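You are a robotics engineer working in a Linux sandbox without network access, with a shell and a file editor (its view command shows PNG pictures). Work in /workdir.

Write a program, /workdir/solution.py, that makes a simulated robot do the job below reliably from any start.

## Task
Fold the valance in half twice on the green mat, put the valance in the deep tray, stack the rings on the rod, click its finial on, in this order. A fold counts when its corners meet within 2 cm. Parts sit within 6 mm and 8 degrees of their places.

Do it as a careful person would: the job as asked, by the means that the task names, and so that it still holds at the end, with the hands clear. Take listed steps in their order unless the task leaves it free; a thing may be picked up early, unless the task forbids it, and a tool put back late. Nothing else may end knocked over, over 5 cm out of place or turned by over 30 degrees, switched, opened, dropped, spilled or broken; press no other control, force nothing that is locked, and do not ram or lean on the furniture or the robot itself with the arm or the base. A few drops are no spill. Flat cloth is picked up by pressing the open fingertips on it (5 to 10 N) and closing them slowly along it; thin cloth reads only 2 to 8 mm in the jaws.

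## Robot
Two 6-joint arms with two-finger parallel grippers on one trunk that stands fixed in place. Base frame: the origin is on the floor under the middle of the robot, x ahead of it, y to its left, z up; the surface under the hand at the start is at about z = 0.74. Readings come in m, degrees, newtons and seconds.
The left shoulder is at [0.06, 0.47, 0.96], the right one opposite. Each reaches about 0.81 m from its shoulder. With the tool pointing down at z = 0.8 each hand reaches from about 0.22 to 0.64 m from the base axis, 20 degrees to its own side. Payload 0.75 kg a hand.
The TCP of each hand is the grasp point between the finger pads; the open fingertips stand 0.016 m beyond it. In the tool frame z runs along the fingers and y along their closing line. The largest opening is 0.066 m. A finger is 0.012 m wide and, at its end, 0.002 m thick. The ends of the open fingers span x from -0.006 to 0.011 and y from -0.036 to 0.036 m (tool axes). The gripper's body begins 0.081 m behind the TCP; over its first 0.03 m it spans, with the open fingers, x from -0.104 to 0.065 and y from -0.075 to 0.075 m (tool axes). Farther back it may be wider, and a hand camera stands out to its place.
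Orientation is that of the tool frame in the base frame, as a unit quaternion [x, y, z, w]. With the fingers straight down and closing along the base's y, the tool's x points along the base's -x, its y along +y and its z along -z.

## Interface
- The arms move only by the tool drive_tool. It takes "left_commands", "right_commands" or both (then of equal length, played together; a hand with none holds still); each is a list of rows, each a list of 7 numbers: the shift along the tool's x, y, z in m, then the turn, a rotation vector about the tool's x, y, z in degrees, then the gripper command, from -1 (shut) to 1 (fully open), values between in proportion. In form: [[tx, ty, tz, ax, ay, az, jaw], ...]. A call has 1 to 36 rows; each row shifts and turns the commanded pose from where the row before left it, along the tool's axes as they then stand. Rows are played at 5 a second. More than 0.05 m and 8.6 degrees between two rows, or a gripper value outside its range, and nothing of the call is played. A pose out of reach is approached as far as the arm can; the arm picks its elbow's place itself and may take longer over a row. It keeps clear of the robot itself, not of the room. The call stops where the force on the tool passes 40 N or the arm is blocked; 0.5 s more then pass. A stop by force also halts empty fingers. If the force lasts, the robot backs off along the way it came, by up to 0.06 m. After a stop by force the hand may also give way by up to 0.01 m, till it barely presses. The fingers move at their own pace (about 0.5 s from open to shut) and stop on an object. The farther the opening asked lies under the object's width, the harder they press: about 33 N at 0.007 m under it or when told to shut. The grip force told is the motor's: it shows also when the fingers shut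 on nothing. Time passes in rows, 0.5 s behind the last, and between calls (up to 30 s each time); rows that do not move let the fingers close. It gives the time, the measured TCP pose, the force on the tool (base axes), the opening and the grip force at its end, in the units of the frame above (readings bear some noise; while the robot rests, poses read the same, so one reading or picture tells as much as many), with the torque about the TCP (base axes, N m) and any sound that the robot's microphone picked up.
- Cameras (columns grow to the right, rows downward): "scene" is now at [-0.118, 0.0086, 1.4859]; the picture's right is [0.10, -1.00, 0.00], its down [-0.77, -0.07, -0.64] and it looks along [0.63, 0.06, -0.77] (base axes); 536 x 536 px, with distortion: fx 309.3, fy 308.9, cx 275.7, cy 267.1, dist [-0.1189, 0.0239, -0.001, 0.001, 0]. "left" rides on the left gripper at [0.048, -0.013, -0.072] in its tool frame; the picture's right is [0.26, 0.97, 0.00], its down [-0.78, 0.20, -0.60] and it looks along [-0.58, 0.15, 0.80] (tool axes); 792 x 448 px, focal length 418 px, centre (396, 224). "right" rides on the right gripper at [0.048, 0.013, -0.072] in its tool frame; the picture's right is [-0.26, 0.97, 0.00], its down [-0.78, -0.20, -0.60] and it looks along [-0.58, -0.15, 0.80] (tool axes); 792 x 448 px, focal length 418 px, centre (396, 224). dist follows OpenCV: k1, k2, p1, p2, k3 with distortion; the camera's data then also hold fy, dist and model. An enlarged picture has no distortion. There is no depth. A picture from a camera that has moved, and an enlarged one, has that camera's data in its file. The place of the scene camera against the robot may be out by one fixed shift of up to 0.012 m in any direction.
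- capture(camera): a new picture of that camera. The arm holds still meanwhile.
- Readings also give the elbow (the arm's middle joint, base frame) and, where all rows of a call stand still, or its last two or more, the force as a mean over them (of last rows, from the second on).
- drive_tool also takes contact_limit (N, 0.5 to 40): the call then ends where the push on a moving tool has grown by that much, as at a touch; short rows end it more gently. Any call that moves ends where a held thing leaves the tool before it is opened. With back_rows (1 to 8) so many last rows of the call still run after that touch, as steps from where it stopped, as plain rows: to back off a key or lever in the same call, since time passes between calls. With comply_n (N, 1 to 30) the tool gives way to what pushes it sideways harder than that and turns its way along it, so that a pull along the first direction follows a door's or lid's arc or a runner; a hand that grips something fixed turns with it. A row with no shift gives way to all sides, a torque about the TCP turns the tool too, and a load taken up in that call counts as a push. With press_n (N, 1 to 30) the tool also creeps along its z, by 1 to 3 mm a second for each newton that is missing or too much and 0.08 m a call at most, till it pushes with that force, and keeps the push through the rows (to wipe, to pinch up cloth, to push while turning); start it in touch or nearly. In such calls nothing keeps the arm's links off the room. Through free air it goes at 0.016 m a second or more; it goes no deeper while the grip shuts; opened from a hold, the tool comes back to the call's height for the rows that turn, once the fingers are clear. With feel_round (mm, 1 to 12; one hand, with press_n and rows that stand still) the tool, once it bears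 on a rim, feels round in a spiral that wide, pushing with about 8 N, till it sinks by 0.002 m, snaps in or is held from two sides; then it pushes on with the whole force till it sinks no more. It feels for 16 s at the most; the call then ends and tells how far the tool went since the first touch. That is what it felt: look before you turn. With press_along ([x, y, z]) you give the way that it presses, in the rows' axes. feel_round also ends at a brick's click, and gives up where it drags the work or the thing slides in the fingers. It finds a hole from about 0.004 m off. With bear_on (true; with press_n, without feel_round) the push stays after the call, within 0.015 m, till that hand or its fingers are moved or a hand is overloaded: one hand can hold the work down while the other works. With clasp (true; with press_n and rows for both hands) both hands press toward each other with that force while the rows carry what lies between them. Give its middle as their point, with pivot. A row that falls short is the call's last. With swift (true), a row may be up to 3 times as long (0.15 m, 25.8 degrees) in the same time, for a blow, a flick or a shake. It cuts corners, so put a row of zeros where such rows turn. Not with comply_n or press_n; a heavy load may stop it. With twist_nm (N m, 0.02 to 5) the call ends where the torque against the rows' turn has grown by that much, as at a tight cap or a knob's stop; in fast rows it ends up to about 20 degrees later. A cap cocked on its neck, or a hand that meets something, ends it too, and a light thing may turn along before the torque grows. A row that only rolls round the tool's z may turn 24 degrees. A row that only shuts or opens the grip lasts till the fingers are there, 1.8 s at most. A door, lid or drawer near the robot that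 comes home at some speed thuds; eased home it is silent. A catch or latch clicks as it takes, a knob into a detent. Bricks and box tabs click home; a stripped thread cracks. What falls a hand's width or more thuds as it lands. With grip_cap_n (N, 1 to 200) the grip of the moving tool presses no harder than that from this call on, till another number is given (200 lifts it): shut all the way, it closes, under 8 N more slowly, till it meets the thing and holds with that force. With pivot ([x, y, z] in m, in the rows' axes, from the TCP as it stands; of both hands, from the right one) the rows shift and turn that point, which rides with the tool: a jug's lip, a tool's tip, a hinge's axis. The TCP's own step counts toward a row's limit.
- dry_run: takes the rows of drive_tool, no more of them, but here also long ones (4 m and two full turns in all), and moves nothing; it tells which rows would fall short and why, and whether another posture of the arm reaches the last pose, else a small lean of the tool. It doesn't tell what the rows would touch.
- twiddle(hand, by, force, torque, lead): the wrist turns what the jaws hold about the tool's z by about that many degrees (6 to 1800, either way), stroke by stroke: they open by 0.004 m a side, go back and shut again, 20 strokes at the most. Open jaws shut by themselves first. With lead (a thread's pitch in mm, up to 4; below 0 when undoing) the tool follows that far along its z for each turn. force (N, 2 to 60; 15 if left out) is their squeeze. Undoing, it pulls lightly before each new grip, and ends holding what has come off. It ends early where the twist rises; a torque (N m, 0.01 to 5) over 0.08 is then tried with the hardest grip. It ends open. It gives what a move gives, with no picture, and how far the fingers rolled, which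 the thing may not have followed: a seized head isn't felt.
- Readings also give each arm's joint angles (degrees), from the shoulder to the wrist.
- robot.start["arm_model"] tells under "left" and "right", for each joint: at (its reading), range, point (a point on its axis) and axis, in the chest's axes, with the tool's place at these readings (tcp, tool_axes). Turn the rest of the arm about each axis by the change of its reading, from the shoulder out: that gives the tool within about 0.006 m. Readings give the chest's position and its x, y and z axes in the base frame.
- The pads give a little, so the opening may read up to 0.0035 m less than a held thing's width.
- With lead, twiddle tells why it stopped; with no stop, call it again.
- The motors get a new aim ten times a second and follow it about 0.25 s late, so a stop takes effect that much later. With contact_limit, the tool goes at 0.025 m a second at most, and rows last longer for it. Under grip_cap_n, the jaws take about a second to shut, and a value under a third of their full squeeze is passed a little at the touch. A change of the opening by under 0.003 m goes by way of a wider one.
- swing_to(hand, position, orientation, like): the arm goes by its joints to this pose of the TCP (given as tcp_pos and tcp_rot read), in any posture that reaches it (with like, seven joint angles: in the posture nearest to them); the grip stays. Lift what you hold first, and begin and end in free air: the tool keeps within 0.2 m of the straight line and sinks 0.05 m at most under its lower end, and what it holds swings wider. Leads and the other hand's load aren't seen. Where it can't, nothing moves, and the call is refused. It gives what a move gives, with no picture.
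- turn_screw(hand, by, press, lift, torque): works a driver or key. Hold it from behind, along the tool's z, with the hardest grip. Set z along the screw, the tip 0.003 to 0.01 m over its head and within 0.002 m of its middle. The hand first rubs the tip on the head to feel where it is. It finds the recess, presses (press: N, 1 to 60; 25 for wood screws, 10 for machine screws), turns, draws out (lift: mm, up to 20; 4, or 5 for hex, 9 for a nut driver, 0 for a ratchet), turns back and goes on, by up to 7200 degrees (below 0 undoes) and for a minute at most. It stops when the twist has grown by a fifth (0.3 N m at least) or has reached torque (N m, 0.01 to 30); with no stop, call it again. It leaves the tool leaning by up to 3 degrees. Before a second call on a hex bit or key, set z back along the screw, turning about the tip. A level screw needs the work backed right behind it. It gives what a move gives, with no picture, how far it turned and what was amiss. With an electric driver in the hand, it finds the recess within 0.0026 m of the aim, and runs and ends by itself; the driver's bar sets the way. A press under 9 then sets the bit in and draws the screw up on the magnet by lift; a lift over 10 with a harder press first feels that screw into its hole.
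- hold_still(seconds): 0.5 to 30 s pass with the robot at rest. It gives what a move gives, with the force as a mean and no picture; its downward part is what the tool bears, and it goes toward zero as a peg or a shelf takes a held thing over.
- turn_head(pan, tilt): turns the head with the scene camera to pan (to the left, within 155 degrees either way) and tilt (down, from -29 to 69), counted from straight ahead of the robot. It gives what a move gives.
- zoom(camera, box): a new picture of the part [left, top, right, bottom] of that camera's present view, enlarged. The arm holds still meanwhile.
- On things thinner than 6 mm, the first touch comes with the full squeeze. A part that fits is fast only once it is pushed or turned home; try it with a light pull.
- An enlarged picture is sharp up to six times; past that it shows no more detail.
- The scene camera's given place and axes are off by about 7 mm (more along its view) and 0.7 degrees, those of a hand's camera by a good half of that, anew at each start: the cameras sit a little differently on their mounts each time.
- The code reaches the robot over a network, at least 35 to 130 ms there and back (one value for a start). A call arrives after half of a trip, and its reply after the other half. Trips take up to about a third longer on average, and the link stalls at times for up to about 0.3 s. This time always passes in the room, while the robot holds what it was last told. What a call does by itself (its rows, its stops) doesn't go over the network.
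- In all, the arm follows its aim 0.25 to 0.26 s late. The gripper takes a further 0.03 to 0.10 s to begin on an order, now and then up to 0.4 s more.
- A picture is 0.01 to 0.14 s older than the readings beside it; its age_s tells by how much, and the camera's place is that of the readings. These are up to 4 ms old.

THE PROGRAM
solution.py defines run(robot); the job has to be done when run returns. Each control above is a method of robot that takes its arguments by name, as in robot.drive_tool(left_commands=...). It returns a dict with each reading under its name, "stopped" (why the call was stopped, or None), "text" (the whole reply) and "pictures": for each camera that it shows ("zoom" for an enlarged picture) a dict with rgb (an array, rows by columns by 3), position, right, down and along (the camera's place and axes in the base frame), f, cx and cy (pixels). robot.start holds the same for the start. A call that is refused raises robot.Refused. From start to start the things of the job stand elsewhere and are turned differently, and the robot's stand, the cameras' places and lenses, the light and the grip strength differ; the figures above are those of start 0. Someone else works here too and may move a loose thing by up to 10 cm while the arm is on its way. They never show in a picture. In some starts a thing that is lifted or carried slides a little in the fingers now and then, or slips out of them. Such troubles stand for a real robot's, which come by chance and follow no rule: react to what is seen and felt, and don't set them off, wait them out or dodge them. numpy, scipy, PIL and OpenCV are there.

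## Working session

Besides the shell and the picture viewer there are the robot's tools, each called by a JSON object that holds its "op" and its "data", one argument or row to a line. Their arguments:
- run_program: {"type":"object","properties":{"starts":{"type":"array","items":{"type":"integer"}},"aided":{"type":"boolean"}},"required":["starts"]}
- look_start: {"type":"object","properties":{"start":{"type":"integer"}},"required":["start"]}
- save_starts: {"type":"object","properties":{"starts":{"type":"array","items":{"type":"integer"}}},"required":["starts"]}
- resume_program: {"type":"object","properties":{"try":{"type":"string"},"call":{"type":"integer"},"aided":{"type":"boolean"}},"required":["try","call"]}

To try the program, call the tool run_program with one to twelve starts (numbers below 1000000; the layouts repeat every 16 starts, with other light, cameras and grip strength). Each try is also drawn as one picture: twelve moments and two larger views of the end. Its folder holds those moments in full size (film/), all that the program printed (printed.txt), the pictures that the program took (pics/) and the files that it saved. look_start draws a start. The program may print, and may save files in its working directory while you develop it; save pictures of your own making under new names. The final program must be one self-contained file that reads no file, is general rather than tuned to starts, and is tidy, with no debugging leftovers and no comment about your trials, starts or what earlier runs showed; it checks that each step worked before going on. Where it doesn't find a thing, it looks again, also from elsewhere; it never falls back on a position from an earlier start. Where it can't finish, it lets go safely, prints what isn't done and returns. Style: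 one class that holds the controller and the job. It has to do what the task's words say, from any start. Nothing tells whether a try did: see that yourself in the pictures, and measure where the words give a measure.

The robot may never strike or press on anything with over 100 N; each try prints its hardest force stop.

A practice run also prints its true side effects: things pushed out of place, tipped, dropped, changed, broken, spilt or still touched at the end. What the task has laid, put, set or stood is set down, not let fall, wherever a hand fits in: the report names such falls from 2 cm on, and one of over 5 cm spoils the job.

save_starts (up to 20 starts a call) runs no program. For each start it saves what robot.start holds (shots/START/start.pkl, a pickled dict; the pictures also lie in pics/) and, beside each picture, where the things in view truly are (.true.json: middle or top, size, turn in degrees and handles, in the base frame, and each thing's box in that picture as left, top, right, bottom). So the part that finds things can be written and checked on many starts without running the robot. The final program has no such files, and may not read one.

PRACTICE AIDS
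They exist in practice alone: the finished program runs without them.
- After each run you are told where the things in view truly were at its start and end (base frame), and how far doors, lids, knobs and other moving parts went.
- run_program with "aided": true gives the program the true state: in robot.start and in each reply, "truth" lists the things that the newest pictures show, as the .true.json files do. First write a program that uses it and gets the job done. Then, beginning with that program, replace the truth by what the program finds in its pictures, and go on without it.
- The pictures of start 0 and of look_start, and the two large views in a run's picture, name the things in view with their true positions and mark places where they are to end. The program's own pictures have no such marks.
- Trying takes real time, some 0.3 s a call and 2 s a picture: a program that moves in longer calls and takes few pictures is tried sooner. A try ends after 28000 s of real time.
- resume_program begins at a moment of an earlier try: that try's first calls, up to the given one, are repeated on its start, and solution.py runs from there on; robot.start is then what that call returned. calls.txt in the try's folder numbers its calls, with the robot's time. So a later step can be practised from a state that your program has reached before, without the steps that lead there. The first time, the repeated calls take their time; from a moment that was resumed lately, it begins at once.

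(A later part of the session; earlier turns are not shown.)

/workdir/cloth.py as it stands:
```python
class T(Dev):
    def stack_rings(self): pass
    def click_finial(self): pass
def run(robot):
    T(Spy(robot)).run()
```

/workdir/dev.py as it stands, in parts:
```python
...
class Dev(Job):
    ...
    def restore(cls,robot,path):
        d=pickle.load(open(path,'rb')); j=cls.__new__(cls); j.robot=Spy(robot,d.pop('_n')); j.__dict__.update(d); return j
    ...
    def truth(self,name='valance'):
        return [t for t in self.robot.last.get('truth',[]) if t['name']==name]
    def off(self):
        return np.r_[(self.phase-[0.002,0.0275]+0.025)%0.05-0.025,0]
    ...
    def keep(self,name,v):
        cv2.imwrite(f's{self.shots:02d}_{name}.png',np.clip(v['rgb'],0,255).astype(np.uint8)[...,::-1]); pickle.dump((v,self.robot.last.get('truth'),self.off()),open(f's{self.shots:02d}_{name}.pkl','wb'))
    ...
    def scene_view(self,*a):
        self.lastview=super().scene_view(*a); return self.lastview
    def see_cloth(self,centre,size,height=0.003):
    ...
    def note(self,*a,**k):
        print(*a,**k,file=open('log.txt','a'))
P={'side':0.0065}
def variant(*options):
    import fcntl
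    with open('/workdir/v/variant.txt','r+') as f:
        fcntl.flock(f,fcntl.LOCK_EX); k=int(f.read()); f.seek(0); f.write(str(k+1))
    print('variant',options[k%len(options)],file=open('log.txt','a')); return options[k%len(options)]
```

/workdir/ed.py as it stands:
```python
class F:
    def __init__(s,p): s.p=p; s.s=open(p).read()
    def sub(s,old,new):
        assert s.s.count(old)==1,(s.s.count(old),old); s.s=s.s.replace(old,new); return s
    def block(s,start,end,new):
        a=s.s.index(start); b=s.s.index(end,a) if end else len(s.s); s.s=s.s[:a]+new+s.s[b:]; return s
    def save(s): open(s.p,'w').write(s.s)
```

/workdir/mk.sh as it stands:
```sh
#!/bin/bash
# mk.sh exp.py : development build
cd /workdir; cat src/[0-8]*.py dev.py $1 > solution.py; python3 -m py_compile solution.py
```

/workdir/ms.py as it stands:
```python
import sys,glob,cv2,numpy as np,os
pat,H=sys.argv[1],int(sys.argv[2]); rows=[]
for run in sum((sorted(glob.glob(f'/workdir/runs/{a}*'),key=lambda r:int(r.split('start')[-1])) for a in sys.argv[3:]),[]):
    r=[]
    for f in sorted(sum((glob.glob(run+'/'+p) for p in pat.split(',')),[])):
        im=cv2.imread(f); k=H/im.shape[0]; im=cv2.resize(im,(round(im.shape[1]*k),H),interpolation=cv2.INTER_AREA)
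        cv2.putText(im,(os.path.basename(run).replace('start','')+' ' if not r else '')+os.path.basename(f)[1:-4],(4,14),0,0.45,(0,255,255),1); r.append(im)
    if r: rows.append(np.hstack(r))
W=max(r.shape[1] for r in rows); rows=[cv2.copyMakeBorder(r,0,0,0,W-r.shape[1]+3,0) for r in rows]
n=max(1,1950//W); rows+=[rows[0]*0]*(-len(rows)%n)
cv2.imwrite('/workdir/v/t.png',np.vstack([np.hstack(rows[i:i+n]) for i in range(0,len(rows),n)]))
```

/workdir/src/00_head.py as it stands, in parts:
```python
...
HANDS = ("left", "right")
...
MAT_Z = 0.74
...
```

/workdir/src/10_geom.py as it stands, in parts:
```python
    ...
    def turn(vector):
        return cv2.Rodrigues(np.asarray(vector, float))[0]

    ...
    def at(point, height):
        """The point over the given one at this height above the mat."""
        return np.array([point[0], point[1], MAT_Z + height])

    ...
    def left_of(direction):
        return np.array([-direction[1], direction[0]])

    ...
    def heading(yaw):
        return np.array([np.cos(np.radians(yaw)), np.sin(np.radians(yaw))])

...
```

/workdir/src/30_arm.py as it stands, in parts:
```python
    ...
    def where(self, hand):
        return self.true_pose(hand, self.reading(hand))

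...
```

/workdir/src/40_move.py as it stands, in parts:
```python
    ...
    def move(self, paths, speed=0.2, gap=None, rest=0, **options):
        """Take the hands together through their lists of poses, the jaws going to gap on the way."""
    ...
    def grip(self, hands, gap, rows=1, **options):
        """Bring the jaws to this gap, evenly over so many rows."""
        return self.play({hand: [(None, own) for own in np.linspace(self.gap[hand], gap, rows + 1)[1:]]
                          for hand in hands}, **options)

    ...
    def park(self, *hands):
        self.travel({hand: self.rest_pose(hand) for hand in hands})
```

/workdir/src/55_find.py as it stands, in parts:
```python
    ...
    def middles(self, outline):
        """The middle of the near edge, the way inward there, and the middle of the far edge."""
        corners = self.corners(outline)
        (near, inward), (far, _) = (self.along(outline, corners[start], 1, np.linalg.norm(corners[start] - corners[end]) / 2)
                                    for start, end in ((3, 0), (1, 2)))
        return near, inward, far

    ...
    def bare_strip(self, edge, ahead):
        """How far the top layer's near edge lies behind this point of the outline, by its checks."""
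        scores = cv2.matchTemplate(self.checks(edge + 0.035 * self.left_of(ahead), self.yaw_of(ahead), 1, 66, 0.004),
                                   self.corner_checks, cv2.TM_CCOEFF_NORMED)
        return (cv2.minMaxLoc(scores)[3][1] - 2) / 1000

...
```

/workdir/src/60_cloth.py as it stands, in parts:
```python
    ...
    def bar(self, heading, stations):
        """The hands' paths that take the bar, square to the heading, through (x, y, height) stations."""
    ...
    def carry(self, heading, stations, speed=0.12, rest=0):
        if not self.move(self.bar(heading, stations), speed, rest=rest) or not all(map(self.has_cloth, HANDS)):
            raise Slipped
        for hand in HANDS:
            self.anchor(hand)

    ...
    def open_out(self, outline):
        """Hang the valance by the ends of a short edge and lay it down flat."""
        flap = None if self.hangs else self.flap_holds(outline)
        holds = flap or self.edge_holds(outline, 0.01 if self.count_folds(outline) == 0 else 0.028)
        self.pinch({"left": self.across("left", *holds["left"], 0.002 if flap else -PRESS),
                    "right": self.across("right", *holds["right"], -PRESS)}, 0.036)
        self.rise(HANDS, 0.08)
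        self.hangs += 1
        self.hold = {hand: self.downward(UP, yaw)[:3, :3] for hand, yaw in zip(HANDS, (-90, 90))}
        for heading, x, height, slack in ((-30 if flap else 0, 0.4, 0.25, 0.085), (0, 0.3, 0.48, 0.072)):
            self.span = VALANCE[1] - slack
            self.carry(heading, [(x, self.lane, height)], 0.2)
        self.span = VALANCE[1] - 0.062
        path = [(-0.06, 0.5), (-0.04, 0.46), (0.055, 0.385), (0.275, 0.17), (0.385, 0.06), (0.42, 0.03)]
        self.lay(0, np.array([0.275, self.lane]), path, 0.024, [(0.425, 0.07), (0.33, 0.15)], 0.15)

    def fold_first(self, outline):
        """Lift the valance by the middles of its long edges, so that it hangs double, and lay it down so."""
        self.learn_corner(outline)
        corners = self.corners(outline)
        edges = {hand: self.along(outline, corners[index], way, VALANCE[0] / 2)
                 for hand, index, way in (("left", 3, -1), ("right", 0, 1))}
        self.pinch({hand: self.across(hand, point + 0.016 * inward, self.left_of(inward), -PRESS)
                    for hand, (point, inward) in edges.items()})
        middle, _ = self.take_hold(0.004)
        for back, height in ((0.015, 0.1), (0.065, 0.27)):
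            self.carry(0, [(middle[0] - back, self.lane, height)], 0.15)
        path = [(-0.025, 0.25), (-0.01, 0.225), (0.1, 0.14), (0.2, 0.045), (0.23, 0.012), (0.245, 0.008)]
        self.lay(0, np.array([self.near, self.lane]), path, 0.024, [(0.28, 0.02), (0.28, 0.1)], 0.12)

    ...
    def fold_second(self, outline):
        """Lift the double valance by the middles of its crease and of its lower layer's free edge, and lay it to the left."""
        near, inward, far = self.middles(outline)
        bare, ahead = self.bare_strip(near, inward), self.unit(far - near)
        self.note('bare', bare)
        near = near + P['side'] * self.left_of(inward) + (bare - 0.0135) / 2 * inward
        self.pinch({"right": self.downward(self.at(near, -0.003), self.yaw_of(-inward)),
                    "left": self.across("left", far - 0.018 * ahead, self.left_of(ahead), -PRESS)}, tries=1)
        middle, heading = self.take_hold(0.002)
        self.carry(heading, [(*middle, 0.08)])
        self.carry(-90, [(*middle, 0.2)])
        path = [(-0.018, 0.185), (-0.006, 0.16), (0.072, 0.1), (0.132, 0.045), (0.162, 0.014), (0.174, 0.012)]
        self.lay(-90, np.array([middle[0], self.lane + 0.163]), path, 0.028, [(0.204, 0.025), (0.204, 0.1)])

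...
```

```bash
cd /workdir; cat > e60.py <<'EOF'
NEW=[(-0.025,0.188),(-0.005,0.17),(0.048,0.15),(0.102,0.115),(0.16,0.055),(0.184,0.012)]
class T(Dev):
    def rel(self,l,pic=False):
        if pic: self.shots=getattr(self,'shots',0)+1; v=self.scene_view(self.at((0.28,self.lane+0.14),0.03),0.2); self.keep(l,v)
        c=(np.array(self.truth()[0]['own_corners'])+self.off()-[0,0,MAT_Z])*1000
        self.note('REL',l,'hand',((self.where('right')[:3,3]-[0,0,MAT_Z])*1000).round(),c[0].round(),np.c_[(c[1:]-c[0])[:,:2],c[1:,2]].round().astype(int).tolist())
    def lay(self,heading,start,path,gap,sweep,speed=0.1):
        start=start+(0,0.007); hold=dict(self.hold)
        st=lambda p:[(*(start+d*self.heading(heading)),h) for d,h in p]
        for i,tilt in enumerate((30,0,30,30)):
            self.hold['right']=self.turn((0,np.radians(tilt),0))@hold['right']
            self.carry(heading,st(([(0.08,0.12),(0.03,0.2)] if i else [])+NEW[:1]),0.15,rest=4)
            if i==0:
                self.carry(heading,st(NEW[1:3]),speed); self.rel('mid',True); self.carry(heading,st(NEW[3:]),speed)
            else: self.carry(heading,st(NEW[1:]),speed)
            self.rel(f'lay{tilt}',True)
        self.grip(HANDS, gap, 2); self.hold=hold
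        self.move(self.bar(heading, st([(0.214,0.025),(0.214,0.1)])), speed=0.1)
        self.park(*HANDS); self.rel('free',True)
def run(robot):
    j=T.restore(robot,f'/workdir/runs/090_start{variant(416,417,414)}/ck_dressed1.pkl')
    j.fold_second(j.see_cloth((0.4,j.lane),0.5))
EOF
./mk.sh e60.py; echo -n 0 > v/variant.txt
```

```text
(no output)
```

{"op": "resume_program", "data": {
  "try": "090_start416",
  "call": 58,
  "aided": true
}}

```text
start 416: the program ran to its end; ended at 168 s after 26 calls; force stops 0; side effects: none; picture: runs/095_start416/film.png
truly, at the start (base frame, m): valance middle [0.434, 0.061, 0.746], its own corners [[0.379, 0.039, 0.742], [0.331, -0.185, 0.745], [0.425, 0.087, 0.754], [0.553, 0.305, 0.742]], 60% lying open; green mat top [0.612, 0.069, 0.74], turned -90.0 degrees; order tray top [0.427, -0.34, 0.745], turned -102.0 degrees; curtain ring rod middle [0.562, 0.37, 0.785], turned -88.0 degrees; curtain ring middle [0.291, 0.534, 0.745], turned 118.0 degrees; curtain ring middle [0.272, 0.398, 0.75], turned 27.0 degrees; curtain ring middle [0.337, 0.41, 0.75], turned -87.0 degrees; curtain ring middle [0.424, 0.552, 0.745], turned 167.0 degrees; curtain ring middle [0.554, 0.462, 0.745], turned -69.0 degrees; ball finial middle [0.478, 0.454, 0.755], turned -60.0 degrees; curtain ring tray middle [0.337, 0.375, 0.744], turned -87.0 degrees
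truly, at the end (base frame, m): valance middle [0.39, 0.099, 0.744], its own corners [[0.276, 0.187, 0.741], [0.284, 0.184, 0.747], [0.269, 0.19, 0.741], [0.297, 0.191, 0.751]], 26% lying open; green mat top [0.612, 0.069, 0.74], turned -90.0 degrees; order tray top [0.427, -0.34, 0.745], turned -102.0 degrees; curtain ring rod middle [0.562, 0.37, 0.785], turned -88.0 degrees; curtain ring middle [0.291, 0.534, 0.745], turned 118.0 degrees; curtain ring middle [0.272, 0.398, 0.75], turned 27.0 degrees; curtain ring middle [0.337, 0.41, 0.75], turned -87.0 degrees; curtain ring middle [0.424, 0.552, 0.745], turned 167.0 degrees; curtain ring middle [0.554, 0.462, 0.745], turned -69.0 degrees; ball finial middle [0.478, 0.454, 0.755], turned -60.0 degrees; curtain ring tray middle [0.337, 0.375, 0.744], turned -87.0 degrees; hem guide middle [0.275, -0.614, 0.748], turned -90.0 degrees; bobbin case middle [0.35, -0.57, 0.747], turned -90.0 degrees; deep tray middle [0.427, -0.34, 0.755], turned -102.0 degrees; wound bobbin middle [0.35, -0.64, 0.746], turned -90.0 degrees; bobbin cover middle [0.445, -0.575, 0.758], turned -90.0 degrees
```

{"op": "resume_program", "data": {
  "try": "090_start417",
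  "call": 58,
  "aided": true
}}

```text
start 417: the program ran to its end; ended at 155 s after 26 calls; force stops 0; side effects: none; picture: runs/096_start417/film.png
truly, at the start (base frame, m): valance middle [0.434, 0.012, 0.746], its own corners [[0.379, -0.011, 0.742], [0.331, -0.234, 0.745], [0.425, 0.038, 0.754], [0.553, 0.255, 0.742]], 60% lying open; green mat top [0.612, 0.019, 0.74], turned -90.0 degrees; order tray top [0.424, -0.367, 0.745], turned -87.0 degrees; curtain ring rod middle [0.518, 0.31, 0.785], turned -88.0 degrees; curtain ring middle [0.314, 0.292, 0.75], turned 15.0 degrees; curtain ring middle [0.425, 0.269, 0.75], turned -77.0 degrees; curtain ring middle [0.402, 0.348, 0.75], turned -133.0 degrees; curtain ring middle [0.417, 0.468, 0.745], turned -103.0 degrees; curtain ring middle [0.626, 0.294, 0.745], turned 119.0 degrees; ball finial middle [0.306, 0.545, 0.755], turned 1.0 degrees; curtain ring tray middle [0.35, 0.316, 0.744], turned -91.0 degrees
truly, at the end (base frame, m): valance middle [0.391, 0.104, 0.744], its own corners [[0.271, 0.185, 0.741], [0.276, 0.184, 0.743], [0.268, 0.188, 0.742], [0.288, 0.189, 0.75]], 26% lying open; green mat top [0.612, 0.019, 0.74], turned -90.0 degrees; order tray top [0.424, -0.367, 0.745], turned -87.0 degrees; curtain ring rod middle [0.518, 0.31, 0.785], turned -88.0 degrees; curtain ring middle [0.314, 0.292, 0.75], turned 15.0 degrees; curtain ring middle [0.425, 0.269, 0.75], turned -77.0 degrees; curtain ring middle [0.402, 0.348, 0.75], turned -133.0 degrees; curtain ring middle [0.417, 0.468, 0.745], turned -103.0 degrees; curtain ring middle [0.626, 0.294, 0.745], turned 119.0 degrees; ball finial middle [0.306, 0.545, 0.755], turned 1.0 degrees; curtain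 ring tray middle [0.35, 0.316, 0.744], turned -91.0 degrees; deep tray middle [0.424, -0.367, 0.755], turned -87.0 degrees; bobbin case middle [0.35, -0.62, 0.747], turned -90.0 degrees; hem guide middle [0.275, -0.664, 0.748], turned -90.0 degrees; bobbin cover middle [0.445, -0.625, 0.758], turned -90.0 degrees; wound bobbin middle [0.35, -0.69, 0.746], turned -90.0 degrees
```

```bash
cd /workdir; cut -c1-200 runs/09[56]*/log.txt | grep -v -e ^corners -e ^TRUTH; python3 ms.py 's*_lay*.png,s*_mid.png,s*_free.png' 300 095 096
```

```text
variant 416
bare 0.014
pinched #64 t=122 [('r', [263.0, 49.0, 2.0], 8.1, 2.0, 9.2), ('l', [493.0, 32.0, 3.0], 3.7, 5.0, 8.9)]
REL mid hand [262. 159. 150.] [272. 194.   1.] [[9, 3, 9], [-2, -5, 2], [15, 19, 3]]
REL lay30 hand [260.  21.  12.] [273. 177.   1.] [[9, -1, 4], [-3, 6, 1], [17, 8, 9]]
REL lay0 hand [261.  22.  10.] [273. 176.   1.] [[8, -1, 6], [-5, 7, 1], [19, 8, 11]]
REL lay30 hand [261.  20.  12.] [281. 180.   1.] [[5, -2, 7], [-13, 2, 1], [14, 3, 11]]
REL lay30 hand [260.  24.  10.] [278. 182.   1.] [[8, -3, 7], [-7, 3, 1], [21, 3, 11]]
REL free hand [ 241. -441.  303.] [278. 182.   1.] [[8, -3, 7], [-7, 3, 1], [21, 4, 11]]
variant 417
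bare 0.013
pinched #64 t=110 [('r', [263.0, 46.0, -0.0], 5.9, 1.9, 8.5), ('l', [490.0, 34.0, 2.0], 5.5, 2.3, 7.4)]
REL mid hand [261. 158. 148.] [271. 179.   1.] [[6, 16, 1], [3, 13, 3], [13, 42, 1]]
REL lay30 hand [261.  21.  11.] [263. 173.   1.] [[8, 2, 2], [1, 11, 2], [17, 11, 8]]
REL lay0 hand [261.  21.   9.] [267. 176.   1.] [[6, -1, 3], [-2, 10, 1], [15, 11, 8]]
REL lay30 hand [261.  21.  11.] [269. 182.   1.] [[6, -2, 3], [-3, 3, 2], [16, 5, 9]]
REL lay30 hand [262.  21.  12.] [269. 183.   1.] [[5, -1, 3], [-3, 4, 2], [16, 5, 9]]
REL free hand [ 240. -439.  303.] [269. 183.   1.] [[5, -1, 3], [-3, 3, 2], [17, 4, 10]]
```

```bash
cd /workdir; cat > t9.py <<'EOF'
import glob,re,ast,sys,numpy as np
for run in sum((sorted(glob.glob(f'/workdir/runs/{a}*'),key=lambda r:int(r.split('start')[-1])) for a in sys.argv[1:]),[]):
    L=open(run+'/log.txt').read().split('\n'); T=[];P=[];C=[]
    for l in L:
        m=re.match(r'TRUTH (\w+) (\[\[.*\]\]) top',l)
        if m: T.append((m[1],np.array(ast.literal_eval(m[2]))))
        if l.startswith('pinched'): P.append(ast.literal_eval(l[l.index('['):]))
        if l.startswith('corners'): C.append(np.array(ast.literal_eval(l[8:])))
    if len(T)<3 or not P: continue
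    c=T[0][1]; p={h:(np.array(q),g) for h,q,f,g,_ in P[0]}
    o=T[1][1]; f=T[2][1]
    print(run.split('/')[-1][:3],run[-3:],'L',(p['l'][0]-c[2])[:2],p['l'][1],'R',(p['r'][0]-c[1])[:2],p['r'][1],'| flat',o[:,[0,2]].tolist(),'seen far',C[1][1:3,0],'|',T[2][0],(f[1]-f[0])[:2],(f[3]-f[2])[:2])
EOF
python3 t9.py 090 07 2>&1 | cut -c1-200 | tail -40
```

```text
090 412 L [ 31. -35.] 2.5 R [24. 37.] 2.7 | flat [[270, 4], [728, 5], [679, 18], [311, 1]] seen far [715. 733.] | f1 [ 0 32] [-35 -37]
090 413 L [ 26. -30.] 2.3 R [21. 33.] 2.5 | flat [[271, 1], [735, 3], [696, 4], [289, 3]] seen far [719. 737.] | f1 [ 3 12] [-18 -16]
090 414 L [ 30. -34.] 2.3 R [23. 37.] 2.5 | flat [[267, 1], [738, 5], [685, 4], [287, 3]] seen far [731. 727.] | f1 [ 2 15] [ -2 -16]
090 415 L [ 26. -34.] 2.4 R [23. 35.] 2.6 | flat [[270, 5], [736, 3], [687, 4], [289, 3]] seen far [717. 729.] | f1 [ 3 15] [ -4 -18]
090 416 L [ 26. -31.] 2.5 R [23. 38.] 2.5 | flat [[267, 1], [730, 8], [689, 2], [287, 1]] seen far [712. 731.] | f1 [ 2 18] [  0 -18]
090 417 L [ 29. -36.] 2.5 R [22. 30.] 2.7 | flat [[267, 1], [742, 4], [760, 1], [285, 4]] seen far [733. 759.] | f1 [ 3 12] [  0 -16]
090 418 L [ 29. -36.] 2.2 R [26. 33.] 2.6 | flat [[269, 1], [743, 3], [676, 3], [286, 3]] seen far [738. 722.] | f1 [3 9] [ -1 -13]
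090 419 L [ 28. -33.] 2.5 R [21. 34.] 2.7 | flat [[265, 3], [739, 5], [680, 4], [288, 3]] seen far [739. 729.] | f1 [ 2 12] [ -1 -15]
090 420 L [ 27. -35.] 2.5 R [22. 36.] 2.3 | flat [[281, 1], [749, 4], [700, 13], [290, 6]] seen far [741. 742.] | f1 [ 6 10] [ -3 -15]
090 421 L [ 28. -35.] 2.4 R [24. 35.] 2.4 | flat [[268, 1], [744, 5], [765, 1], [291, 4]] seen far [732. 765.] | f1 [ 3 12] [  0 -17]
090 422 L [ 27. -32.] 2.5 R [24. 36.] 2.5 | flat [[274, 1], [746, 4], [683, 3], [284, 3]] seen far [737. 729.] | f1 [ 3 10] [-14 -15]
090 423 L [ 30. -35.] 6.5 R [22. 33.] 2.5 | flat [[267, 1], [743, 4], [657, 3], [286, 4]] seen far [736. 706.] | f1 [ 2 13] [ -1 -16]
070 rt2 L [ 29. -36.] 2.4 R [22. 33.] 2.7 | flat [[266, 1], [732, 29], [686, 10], [296, 4]] seen far [759. 735.] | f1 [ 7 16] [ -8 -13]
073 rt2 L [ 213. -180.] 6.5 R [-14. 179.] 2.4 | flat [[268, 2], [279, 1], [281, 1], [275, 4]] seen far [514. 516.] | f1 [ 8 -1] [ 3 -6]
074 rt2 L [ 212. -182.] 3.2 R [-12. 180.] 2.4 | flat [[268, 2], [279, 1], [281, 1], [275, 4]] seen far [515. 516.] | f1 [11 10] [-6 -9]
070 rt5 L [ 27. -34.] 2.4 R [22. 33.] 2.6 | flat [[268, 1], [743, 4], [676, 3], [290, 5]] seen far [738. 727.] | f1 [ 3 13] [-12 -15]
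070 rt8 L [ 33. -34.] 7.5 R [22. 34.] 2.7 | flat [[265, 3], [740, 2], [668, 20], [292, 3]] seen far [737. 727.] | f1 [ 2 14] [  0 -17]
070 t12 L [ 29. -35.] 2.3 R [26. 37.] 2.3 | flat [[264, 1], [741, 10], [749, 3], [290, 3]] seen far [748. 750.] | f1 [ 2 15] [ -3 -17]
070 t22 L [ 24. -31.] 2.4 R [23. 32.] 2.6 | flat [[272, 3], [745, 5], [682, 2], [280, 3]] seen far [735. 724.] | f1 [ 7 10] [-10 -16]
070 t23 L [ 30. -32.] 2.4 R [26. 38.] 2.6 | flat [[266, 2], [730, 8], [692, 3], [288, 4]] seen far [714. 732.] | f1 [ 2 14] [ -1 -16]
070 t26 L [ 26. -27.] 2.5 R [22. 33.] 2.5 | flat [[268, 6], [741, 1], [682, 4], [283, 2]] seen far [738. 726.] | f1 [ 2 10] [  1 -15]
070 t27 L [ 29. -37.] 2.4 R [23. 31.] 3.2 | flat [[268, 1], [742, 5], [678, 3], [288, 4]] seen far [737. 727.] | f1 [ 2 12] [ -3 -17]
070 t29 L [ 25. -32.] 2.6 R [26. 38.] 2.4 | flat [[272, 4], [743, 5], [701, 15], [287, 3]] seen far [735. 739.] | f1 [ 3 11] [ -1 -16]
070 t30 L [ 27. -34.] 2.6 R [22. 33.] 2.6 | flat [[278, 7], [749, 4], [676, 3], [287, 5]] seen far [738. 724.] | f1 [ 4 11] [ -2 -15]
075 304 L [ 27. -31.] 2.5 R [24. 33.] 2.5 | flat [[266, 5], [741, 5], [758, 1], [284, 3]] seen far [736. 757.] | f1 [ 3 12] [  0 -16]
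075 305 L [ 30. -36.] 2.4 R [26. 32.] 2.2 | flat [[266, 1], [744, 6], [667, 3], [288, 4]] seen far [731. 718.] | f1 [ 3 15] [ -1 -19]
079 306 L [  9. -31.] 1.8 R [10. 27.] 2.1 | flat [[249, 1], [727, 4], [710, 5], [235, 2]] seen far [728. 713.] | f1 [-1 19] [ -2 -18]
077 306 L [ 27. -37.] 2.7 R [28. 17.] 2.4 | flat [[681, 2], [277, 3], [270, 1], [677, 3]] seen far [720. 716.] | f1 [ 2 26] [  1 -18]
075 306 L [ 33. -31.] 6.0 R [24. 37.] 2.7 | flat [[266, 5], [727, 4], [688, 31], [292, 3]] seen far [712. 739.] | f1 [ 4 12] [ -2 -16]
075 307 L [ 30. -35.] 2.5 R [25. 32.] 9.4 | flat [[255, 7], [718, 8], [685, 8], [306, 2]] seen far [734. 728.] | f1 [ 3 20] [ -2 -20]
075 308 L [ 28. -34.] 2.6 R [23. 31.] 2.6 | flat [[289, 2], [744, 5], [663, 3], [284, 4]] seen far [733. 715.] | f1 [21 10] [-14 -14]
076 308 L [ 16. -36.] 2.4 R [10. 18.] 2.6 | flat [[698, 5], [289, 1], [328, 1], [680, 7]] seen far [741. 735.] | f1 [ 3 -2] [27  4]
078 308 L [ -3. -21.] 2.6 R [14. 25.] 1.9 | flat [[249, 2], [667, 9], [711, 14], [253, 3]] seen far [698. 725.] | f1 [14 32] [ -7 -16]
075 309 L [ 28. -34.] 2.6 R [25. 37.] 2.6 | flat [[270, 1], [736, 3], [688, 4], [287, 4]] seen far [717. 731.] | f1 [ 2 11] [ -1 -15]
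075 310 L [ 28. -33.] 2.4 R [23. 33.] 2.6 | flat [[266, 3], [742, 6], [702, 16], [287, 2]] seen far [731. 737.] | f1 [ 2 13] [  0 -15]
075 311 L [ 31. -34.] 2.6 R [24. 33.] 2.6 | flat [[266, 1], [742, 5], [665, 9], [286, 4]] seen far [732. 715.] | f1 [ 1 13] [ -2 -17]
075 312 L [ 28. -34.] 2.5 R [23. 31.] 2.7 | flat [[269, 1], [743, 4], [676, 3], [287, 3]] seen far [739. 726.] | f1 [ 2 12] [ -2 -15]
075 313 L [ 31. -35.] 2.3 R [23. 32.] 2.6 | flat [[273, 1], [745, 4], [670, 5], [285, 3]] seen far [734. 722.] | f1 [ 2 10] [ -2 -12]
075 314 L [ 27. -32.] 2.5 R [24. 37.] 2.6 | flat [[262, 5], [733, 4], [685, 3], [283, 1]] seen far [727. 727.] | f1 [ 3 12] [  1 -15]
075 315 L [ 29. -36.] 2.4 R [20. 33.] 2.7 | flat [[265, 1], [734, 3], [677, 12], [295, 3]] seen far [718. 727.] | f1 [ 0 15] [ -1 -18]
```

```bash
cd /workdir; python3 - <<'EOF'
from ed import F
f=F('src/60_cloth.py')
f.sub("near = near + P['side'] * self.left_of(inward)","near = near + 0.005 * self.left_of(inward)")
f.sub("""        path = [(-0.018, 0.185), (-0.006, 0.16), (0.072, 0.1), (0.132, 0.045), (0.162, 0.014), (0.174, 0.012)]
        self.lay(-90, np.array([middle[0], self.lane + 0.163]), path, 0.028, [(0.204, 0.025), (0.204, 0.1)])""",
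"""        self.hold["right"] = self.turn((0, np.radians(28), 0)) @ self.hold["right"]   # trailing fingers keep the halves level
        path = [(-0.025, 0.188), (-0.005, 0.17), (0.048, 0.15), (0.102, 0.115), (0.16, 0.055), (0.184, 0.012)]
        self.lay(-90, np.array([middle[0], self.lane + 0.17]), path, 0.028, [(0.214, 0.025), (0.214, 0.1)])""")
f.sub("0.024, [(0.425, 0.07), (0.33, 0.15)], 0.15)","0.024, P['sweep'], 0.15)")
f.sub("""        path = [(-0.025, 0.25), (-0.01, 0.225), (0.1, 0.14), (0.2, 0.045), (0.23, 0.012), (0.245, 0.008)]
""","""        path = P['path1']
""")
f.save()
EOF
sed -i "s/^P={.*/P={'sweep':[(0.425, 0.07), (0.33, 0.15)],'path1':[(-0.025, 0.25), (-0.01, 0.225), (0.1, 0.14), (0.2, 0.045), (0.23, 0.012), (0.245, 0.008)]}/" dev.py
cat > e61.py <<'EOF'
P['sweep']=[(0.435,0.045),(0.46,0.06),(0.455,0.11),(0.33,0.17)]
P['path1']=[(-0.025,0.255),(-0.015,0.236),(0.05,0.208),(0.122,0.159),(0.2,0.076),(0.235,0.017),(0.245,0.008)]
def run(robot):
    s=variant(412,413,422,423)
    j=Dev.restore(robot,f'/workdir/runs/090_start{s}/ck_foldsNone.pkl')
    j.open_out(j.see_cloth((0.5,j.lane),0.7))
    j.fold_first(j.see_cloth((0.5,j.lane),0.7))
    o=j.see_cloth((0.4,j.lane),0.5); j.note('bare',j.bare_strip(*j.middles(o)[:2]))
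EOF
./mk.sh e61.py; echo -n 0 > v/variant.txt; for s in 412 413 422 423; do grep -m1 foldsNone runs/090_start$s/log.txt; done
```

```text
CHECKPOINT foldsNone call 23 t 18.2
CHECKPOINT foldsNone call 23 t 17.0
CHECKPOINT foldsNone call 23 t 17.6
CHECKPOINT foldsNone call 23 t 16.5
```

{"op": "resume_program", "data": {
  "try": "090_start412",
  "call": 23,
  "aided": true
}}

```text
start 412: the program ran to its end; ended at 85 s after 28 calls; force stops 0; side effects: none; picture: runs/097_start412/film.png
truly, at the start (base frame, m): valance middle [0.434, 0.012, 0.746], its own corners [[0.379, -0.011, 0.742], [0.331, -0.234, 0.745], [0.425, 0.038, 0.754], [0.553, 0.255, 0.742]], 60% lying open; green mat top [0.612, 0.019, 0.74], turned -90.0 degrees; order tray top [0.443, -0.374, 0.745], turned -93.0 degrees; curtain ring rod middle [0.563, 0.403, 0.785], turned -23.0 degrees; curtain ring middle [0.339, 0.377, 0.75], turned -72.0 degrees; curtain ring middle [0.37, 0.544, 0.745], turned -168.0 degrees; curtain ring middle [0.493, 0.272, 0.745], turned -88.0 degrees; curtain ring middle [0.275, 0.366, 0.75], turned 33.0 degrees; curtain ring middle [0.32, 0.465, 0.745], turned 135.0 degrees; ball finial middle [0.408, 0.304, 0.76], turned -81.0 degrees; curtain ring tray middle [0.331, 0.327, 0.744], turned -81.0 degrees
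truly, at the end (base frame, m): valance middle [0.385, 0.029, 0.742], its own corners [[0.27, -0.153, 0.744], [0.271, -0.14, 0.741], [0.273, 0.214, 0.741], [0.27, 0.196, 0.745]], 52% lying open; green mat top [0.612, 0.019, 0.74], turned -90.0 degrees; order tray top [0.443, -0.374, 0.745], turned -93.0 degrees; curtain ring rod middle [0.563, 0.403, 0.785], turned -23.0 degrees; curtain ring middle [0.339, 0.377, 0.75], turned -72.0 degrees; curtain ring middle [0.37, 0.544, 0.745], turned -168.0 degrees; curtain ring middle [0.493, 0.272, 0.745], turned -88.0 degrees; curtain ring middle [0.275, 0.366, 0.75], turned 33.0 degrees; curtain ring middle [0.32, 0.465, 0.745], turned 135.0 degrees; ball finial middle [0.408, 0.304, 0.76], turned -81.0 degrees; curtain ring tray middle [0.331, 0.327, 0.744], turned -81.0 degrees; deep tray middle [0.443, -0.374, 0.755], turned -93.0 degrees; bobbin case middle [0.35, -0.62, 0.747], turned -90.0 degrees; hem guide middle [0.275, -0.664, 0.748], turned -90.0 degrees; bobbin cover middle [0.445, -0.625, 0.758], turned -90.0 degrees; wound bobbin middle [0.35, -0.69, 0.746], turned -90.0 degrees
```

{"op": "resume_program", "data": {
  "try": "090_start413",
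  "call": 23,
  "aided": true
}}

```text
start 413: the program ran to its end; ended at 82 s after 28 calls; force stops 0; side effects: none; picture: runs/098_start413/film.png
truly, at the start (base frame, m): valance middle [0.434, 0.111, 0.746], its own corners [[0.379, 0.089, 0.742], [0.331, -0.135, 0.745], [0.425, 0.137, 0.754], [0.553, 0.355, 0.742]], 60% lying open; green mat top [0.612, 0.119, 0.74], turned -90.0 degrees; order tray top [0.385, -0.279, 0.745], turned -94.0 degrees; curtain ring rod middle [0.517, 0.483, 0.785], turned -1.0 degrees; curtain ring middle [0.392, 0.601, 0.745], turned 141.0 degrees; curtain ring middle [0.273, 0.375, 0.75], turned -85.0 degrees; curtain ring middle [0.422, 0.373, 0.75], turned 163.0 degrees; curtain ring middle [0.622, 0.487, 0.745], turned -118.0 degrees; curtain ring middle [0.531, 0.391, 0.745], turned -131.0 degrees; ball finial middle [0.282, 0.552, 0.755], turned -98.0 degrees; curtain ring tray middle [0.34, 0.415, 0.744], turned -85.0 degrees; deep tray middle [0.385, -0.279, 0.755], turned -94.0 degrees
truly, at the end (base frame, m): valance middle [0.389, 0.036, 0.742], its own corners [[0.276, -0.148, 0.742], [0.278, -0.134, 0.741], [0.279, 0.221, 0.741], [0.274, 0.202, 0.744]], 51% lying open; green mat top [0.612, 0.119, 0.74], turned -90.0 degrees; order tray top [0.385, -0.279, 0.745], turned -94.0 degrees; curtain ring rod middle [0.517, 0.483, 0.785], turned -1.0 degrees; curtain ring middle [0.392, 0.601, 0.745], turned 141.0 degrees; curtain ring middle [0.273, 0.375, 0.75], turned -85.0 degrees; curtain ring middle [0.422, 0.373, 0.75], turned 163.0 degrees; curtain ring middle [0.622, 0.487, 0.745], turned -118.0 degrees; curtain ring middle [0.531, 0.391, 0.745], turned -131.0 degrees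; ball finial middle [0.282, 0.552, 0.755], turned -98.0 degrees; curtain ring tray middle [0.34, 0.415, 0.744], turned -85.0 degrees; hem guide middle [0.275, -0.564, 0.748], turned -90.0 degrees; bobbin case middle [0.35, -0.52, 0.747], turned -90.0 degrees; wound bobbin middle [0.35, -0.59, 0.746], turned -90.0 degrees; deep tray middle [0.385, -0.279, 0.755], turned -94.0 degrees; bobbin cover middle [0.445, -0.525, 0.758], turned -90.0 degrees
```

```bash
cd /workdir; cut -c1-200 runs/09[78]*/log.txt | grep -v -e ^corners; python3 ms.py 's*_cloth.png' 320 097 098
```

```text
variant 412
TRUTH open [[379, -9, 2], [331, -232, 5], [425, 40, 14], [553, 257, 2]] top 0.766 open 0.6 gaps [228, 252, 68, 318, 288, 537]
pinched #29 t=33 [('l', [454.0, 4.0, 3.0], 2.3, 2.0, 7.7), ('r', [354.0, -197.0, 1.0], 8.2, 2.6, 7.5)]
TRUTH open [[266, -128, 3], [729, -107, 4], [679, 211, 13], [291, 219, 4]] top 0.766 open 0.9 gaps [463, 388, 534, 348, 322, 546]
pinched #43 t=67 [('l', [531.0, 196.0, 1.0], 4.9, 2.7, 7.2), ('r', [509.0, -115.0, 1.0], 3.7, 2.6, 7.3)]
TRUTH f1 [[270, -151, 4], [271, -138, 1], [273, 216, 1], [270, 198, 5]] top 0.754 open 0.52 gaps [13, 19, 367, 349, 354, 336]
bare 0.012
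variant 413
TRUTH open [[374, 84, 2], [326, -140, 5], [420, 132, 14], [548, 350, 2]] top 0.766 open 0.6 gaps [229, 253, 68, 318, 288, 538]
pinched #29 t=32 [('l', [445.0, 102.0, 1.0], 1.5, 2.5, 7.4), ('r', [349.0, -107.0, 0.0], 6.9, 2.5, 7.7)]
TRUTH open [[265, -138, 3], [739, -126, 2], [681, 202, 2], [285, 209, 2]] top 0.769 open 0.91 gaps [474, 396, 537, 348, 333, 564]
pinched #43 t=65 [('l', [525.0, 190.0, 0.0], 4.2, 2.7, 7.8), ('r', [508.0, -123.0, 0.0], 4.3, 2.7, 8.6)]
TRUTH f1 [[271, -153, 2], [273, -139, 1], [274, 216, 1], [269, 197, 4]] top 0.755 open 0.51 gaps [14, 20, 369, 350, 355, 336]
bare 0.01
```

View /workdir/v/t.png

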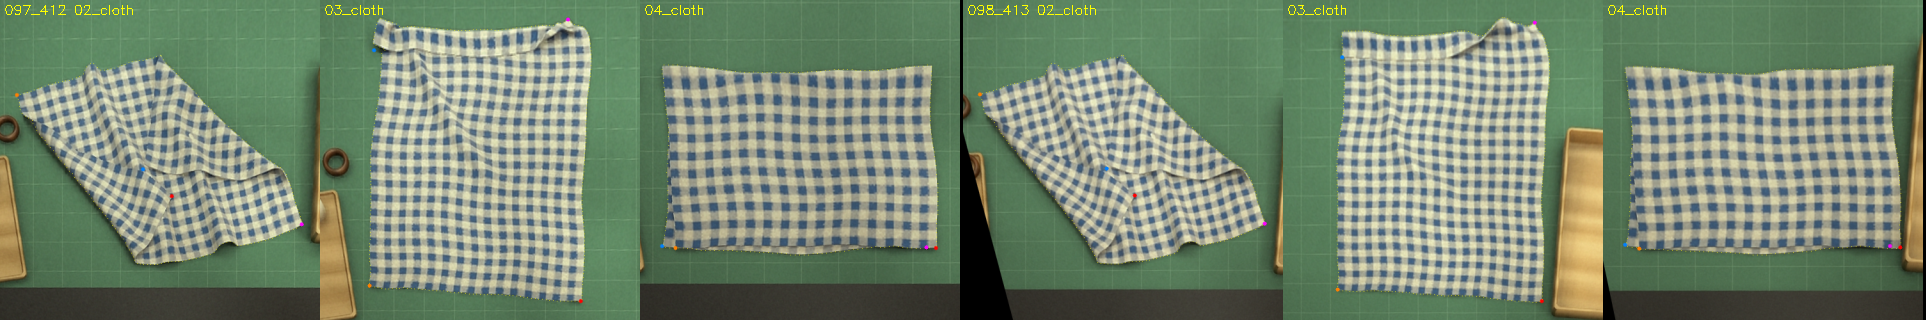

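```bash
cd /workdir; python3 - <<'EOF'
from ed import F
f=F('src/60_cloth.py')
f.sub("0.024, P['sweep'], 0.15)","0.024, [(0.425, 0.07), (0.33, 0.15)], 0.15)")
f.sub("""        path = P['path1']
""","""        path = [(-0.025, 0.255), (-0.015, 0.236), (0.05, 0.208), (0.122, 0.159), (0.2, 0.076), (0.235, 0.017), (0.245, 0.008)]
""")
f.save()
EOF
sed -i "s/^P={.*/P={}/" dev.py; ./mk.sh cloth.py
```

```text
(no output)
```

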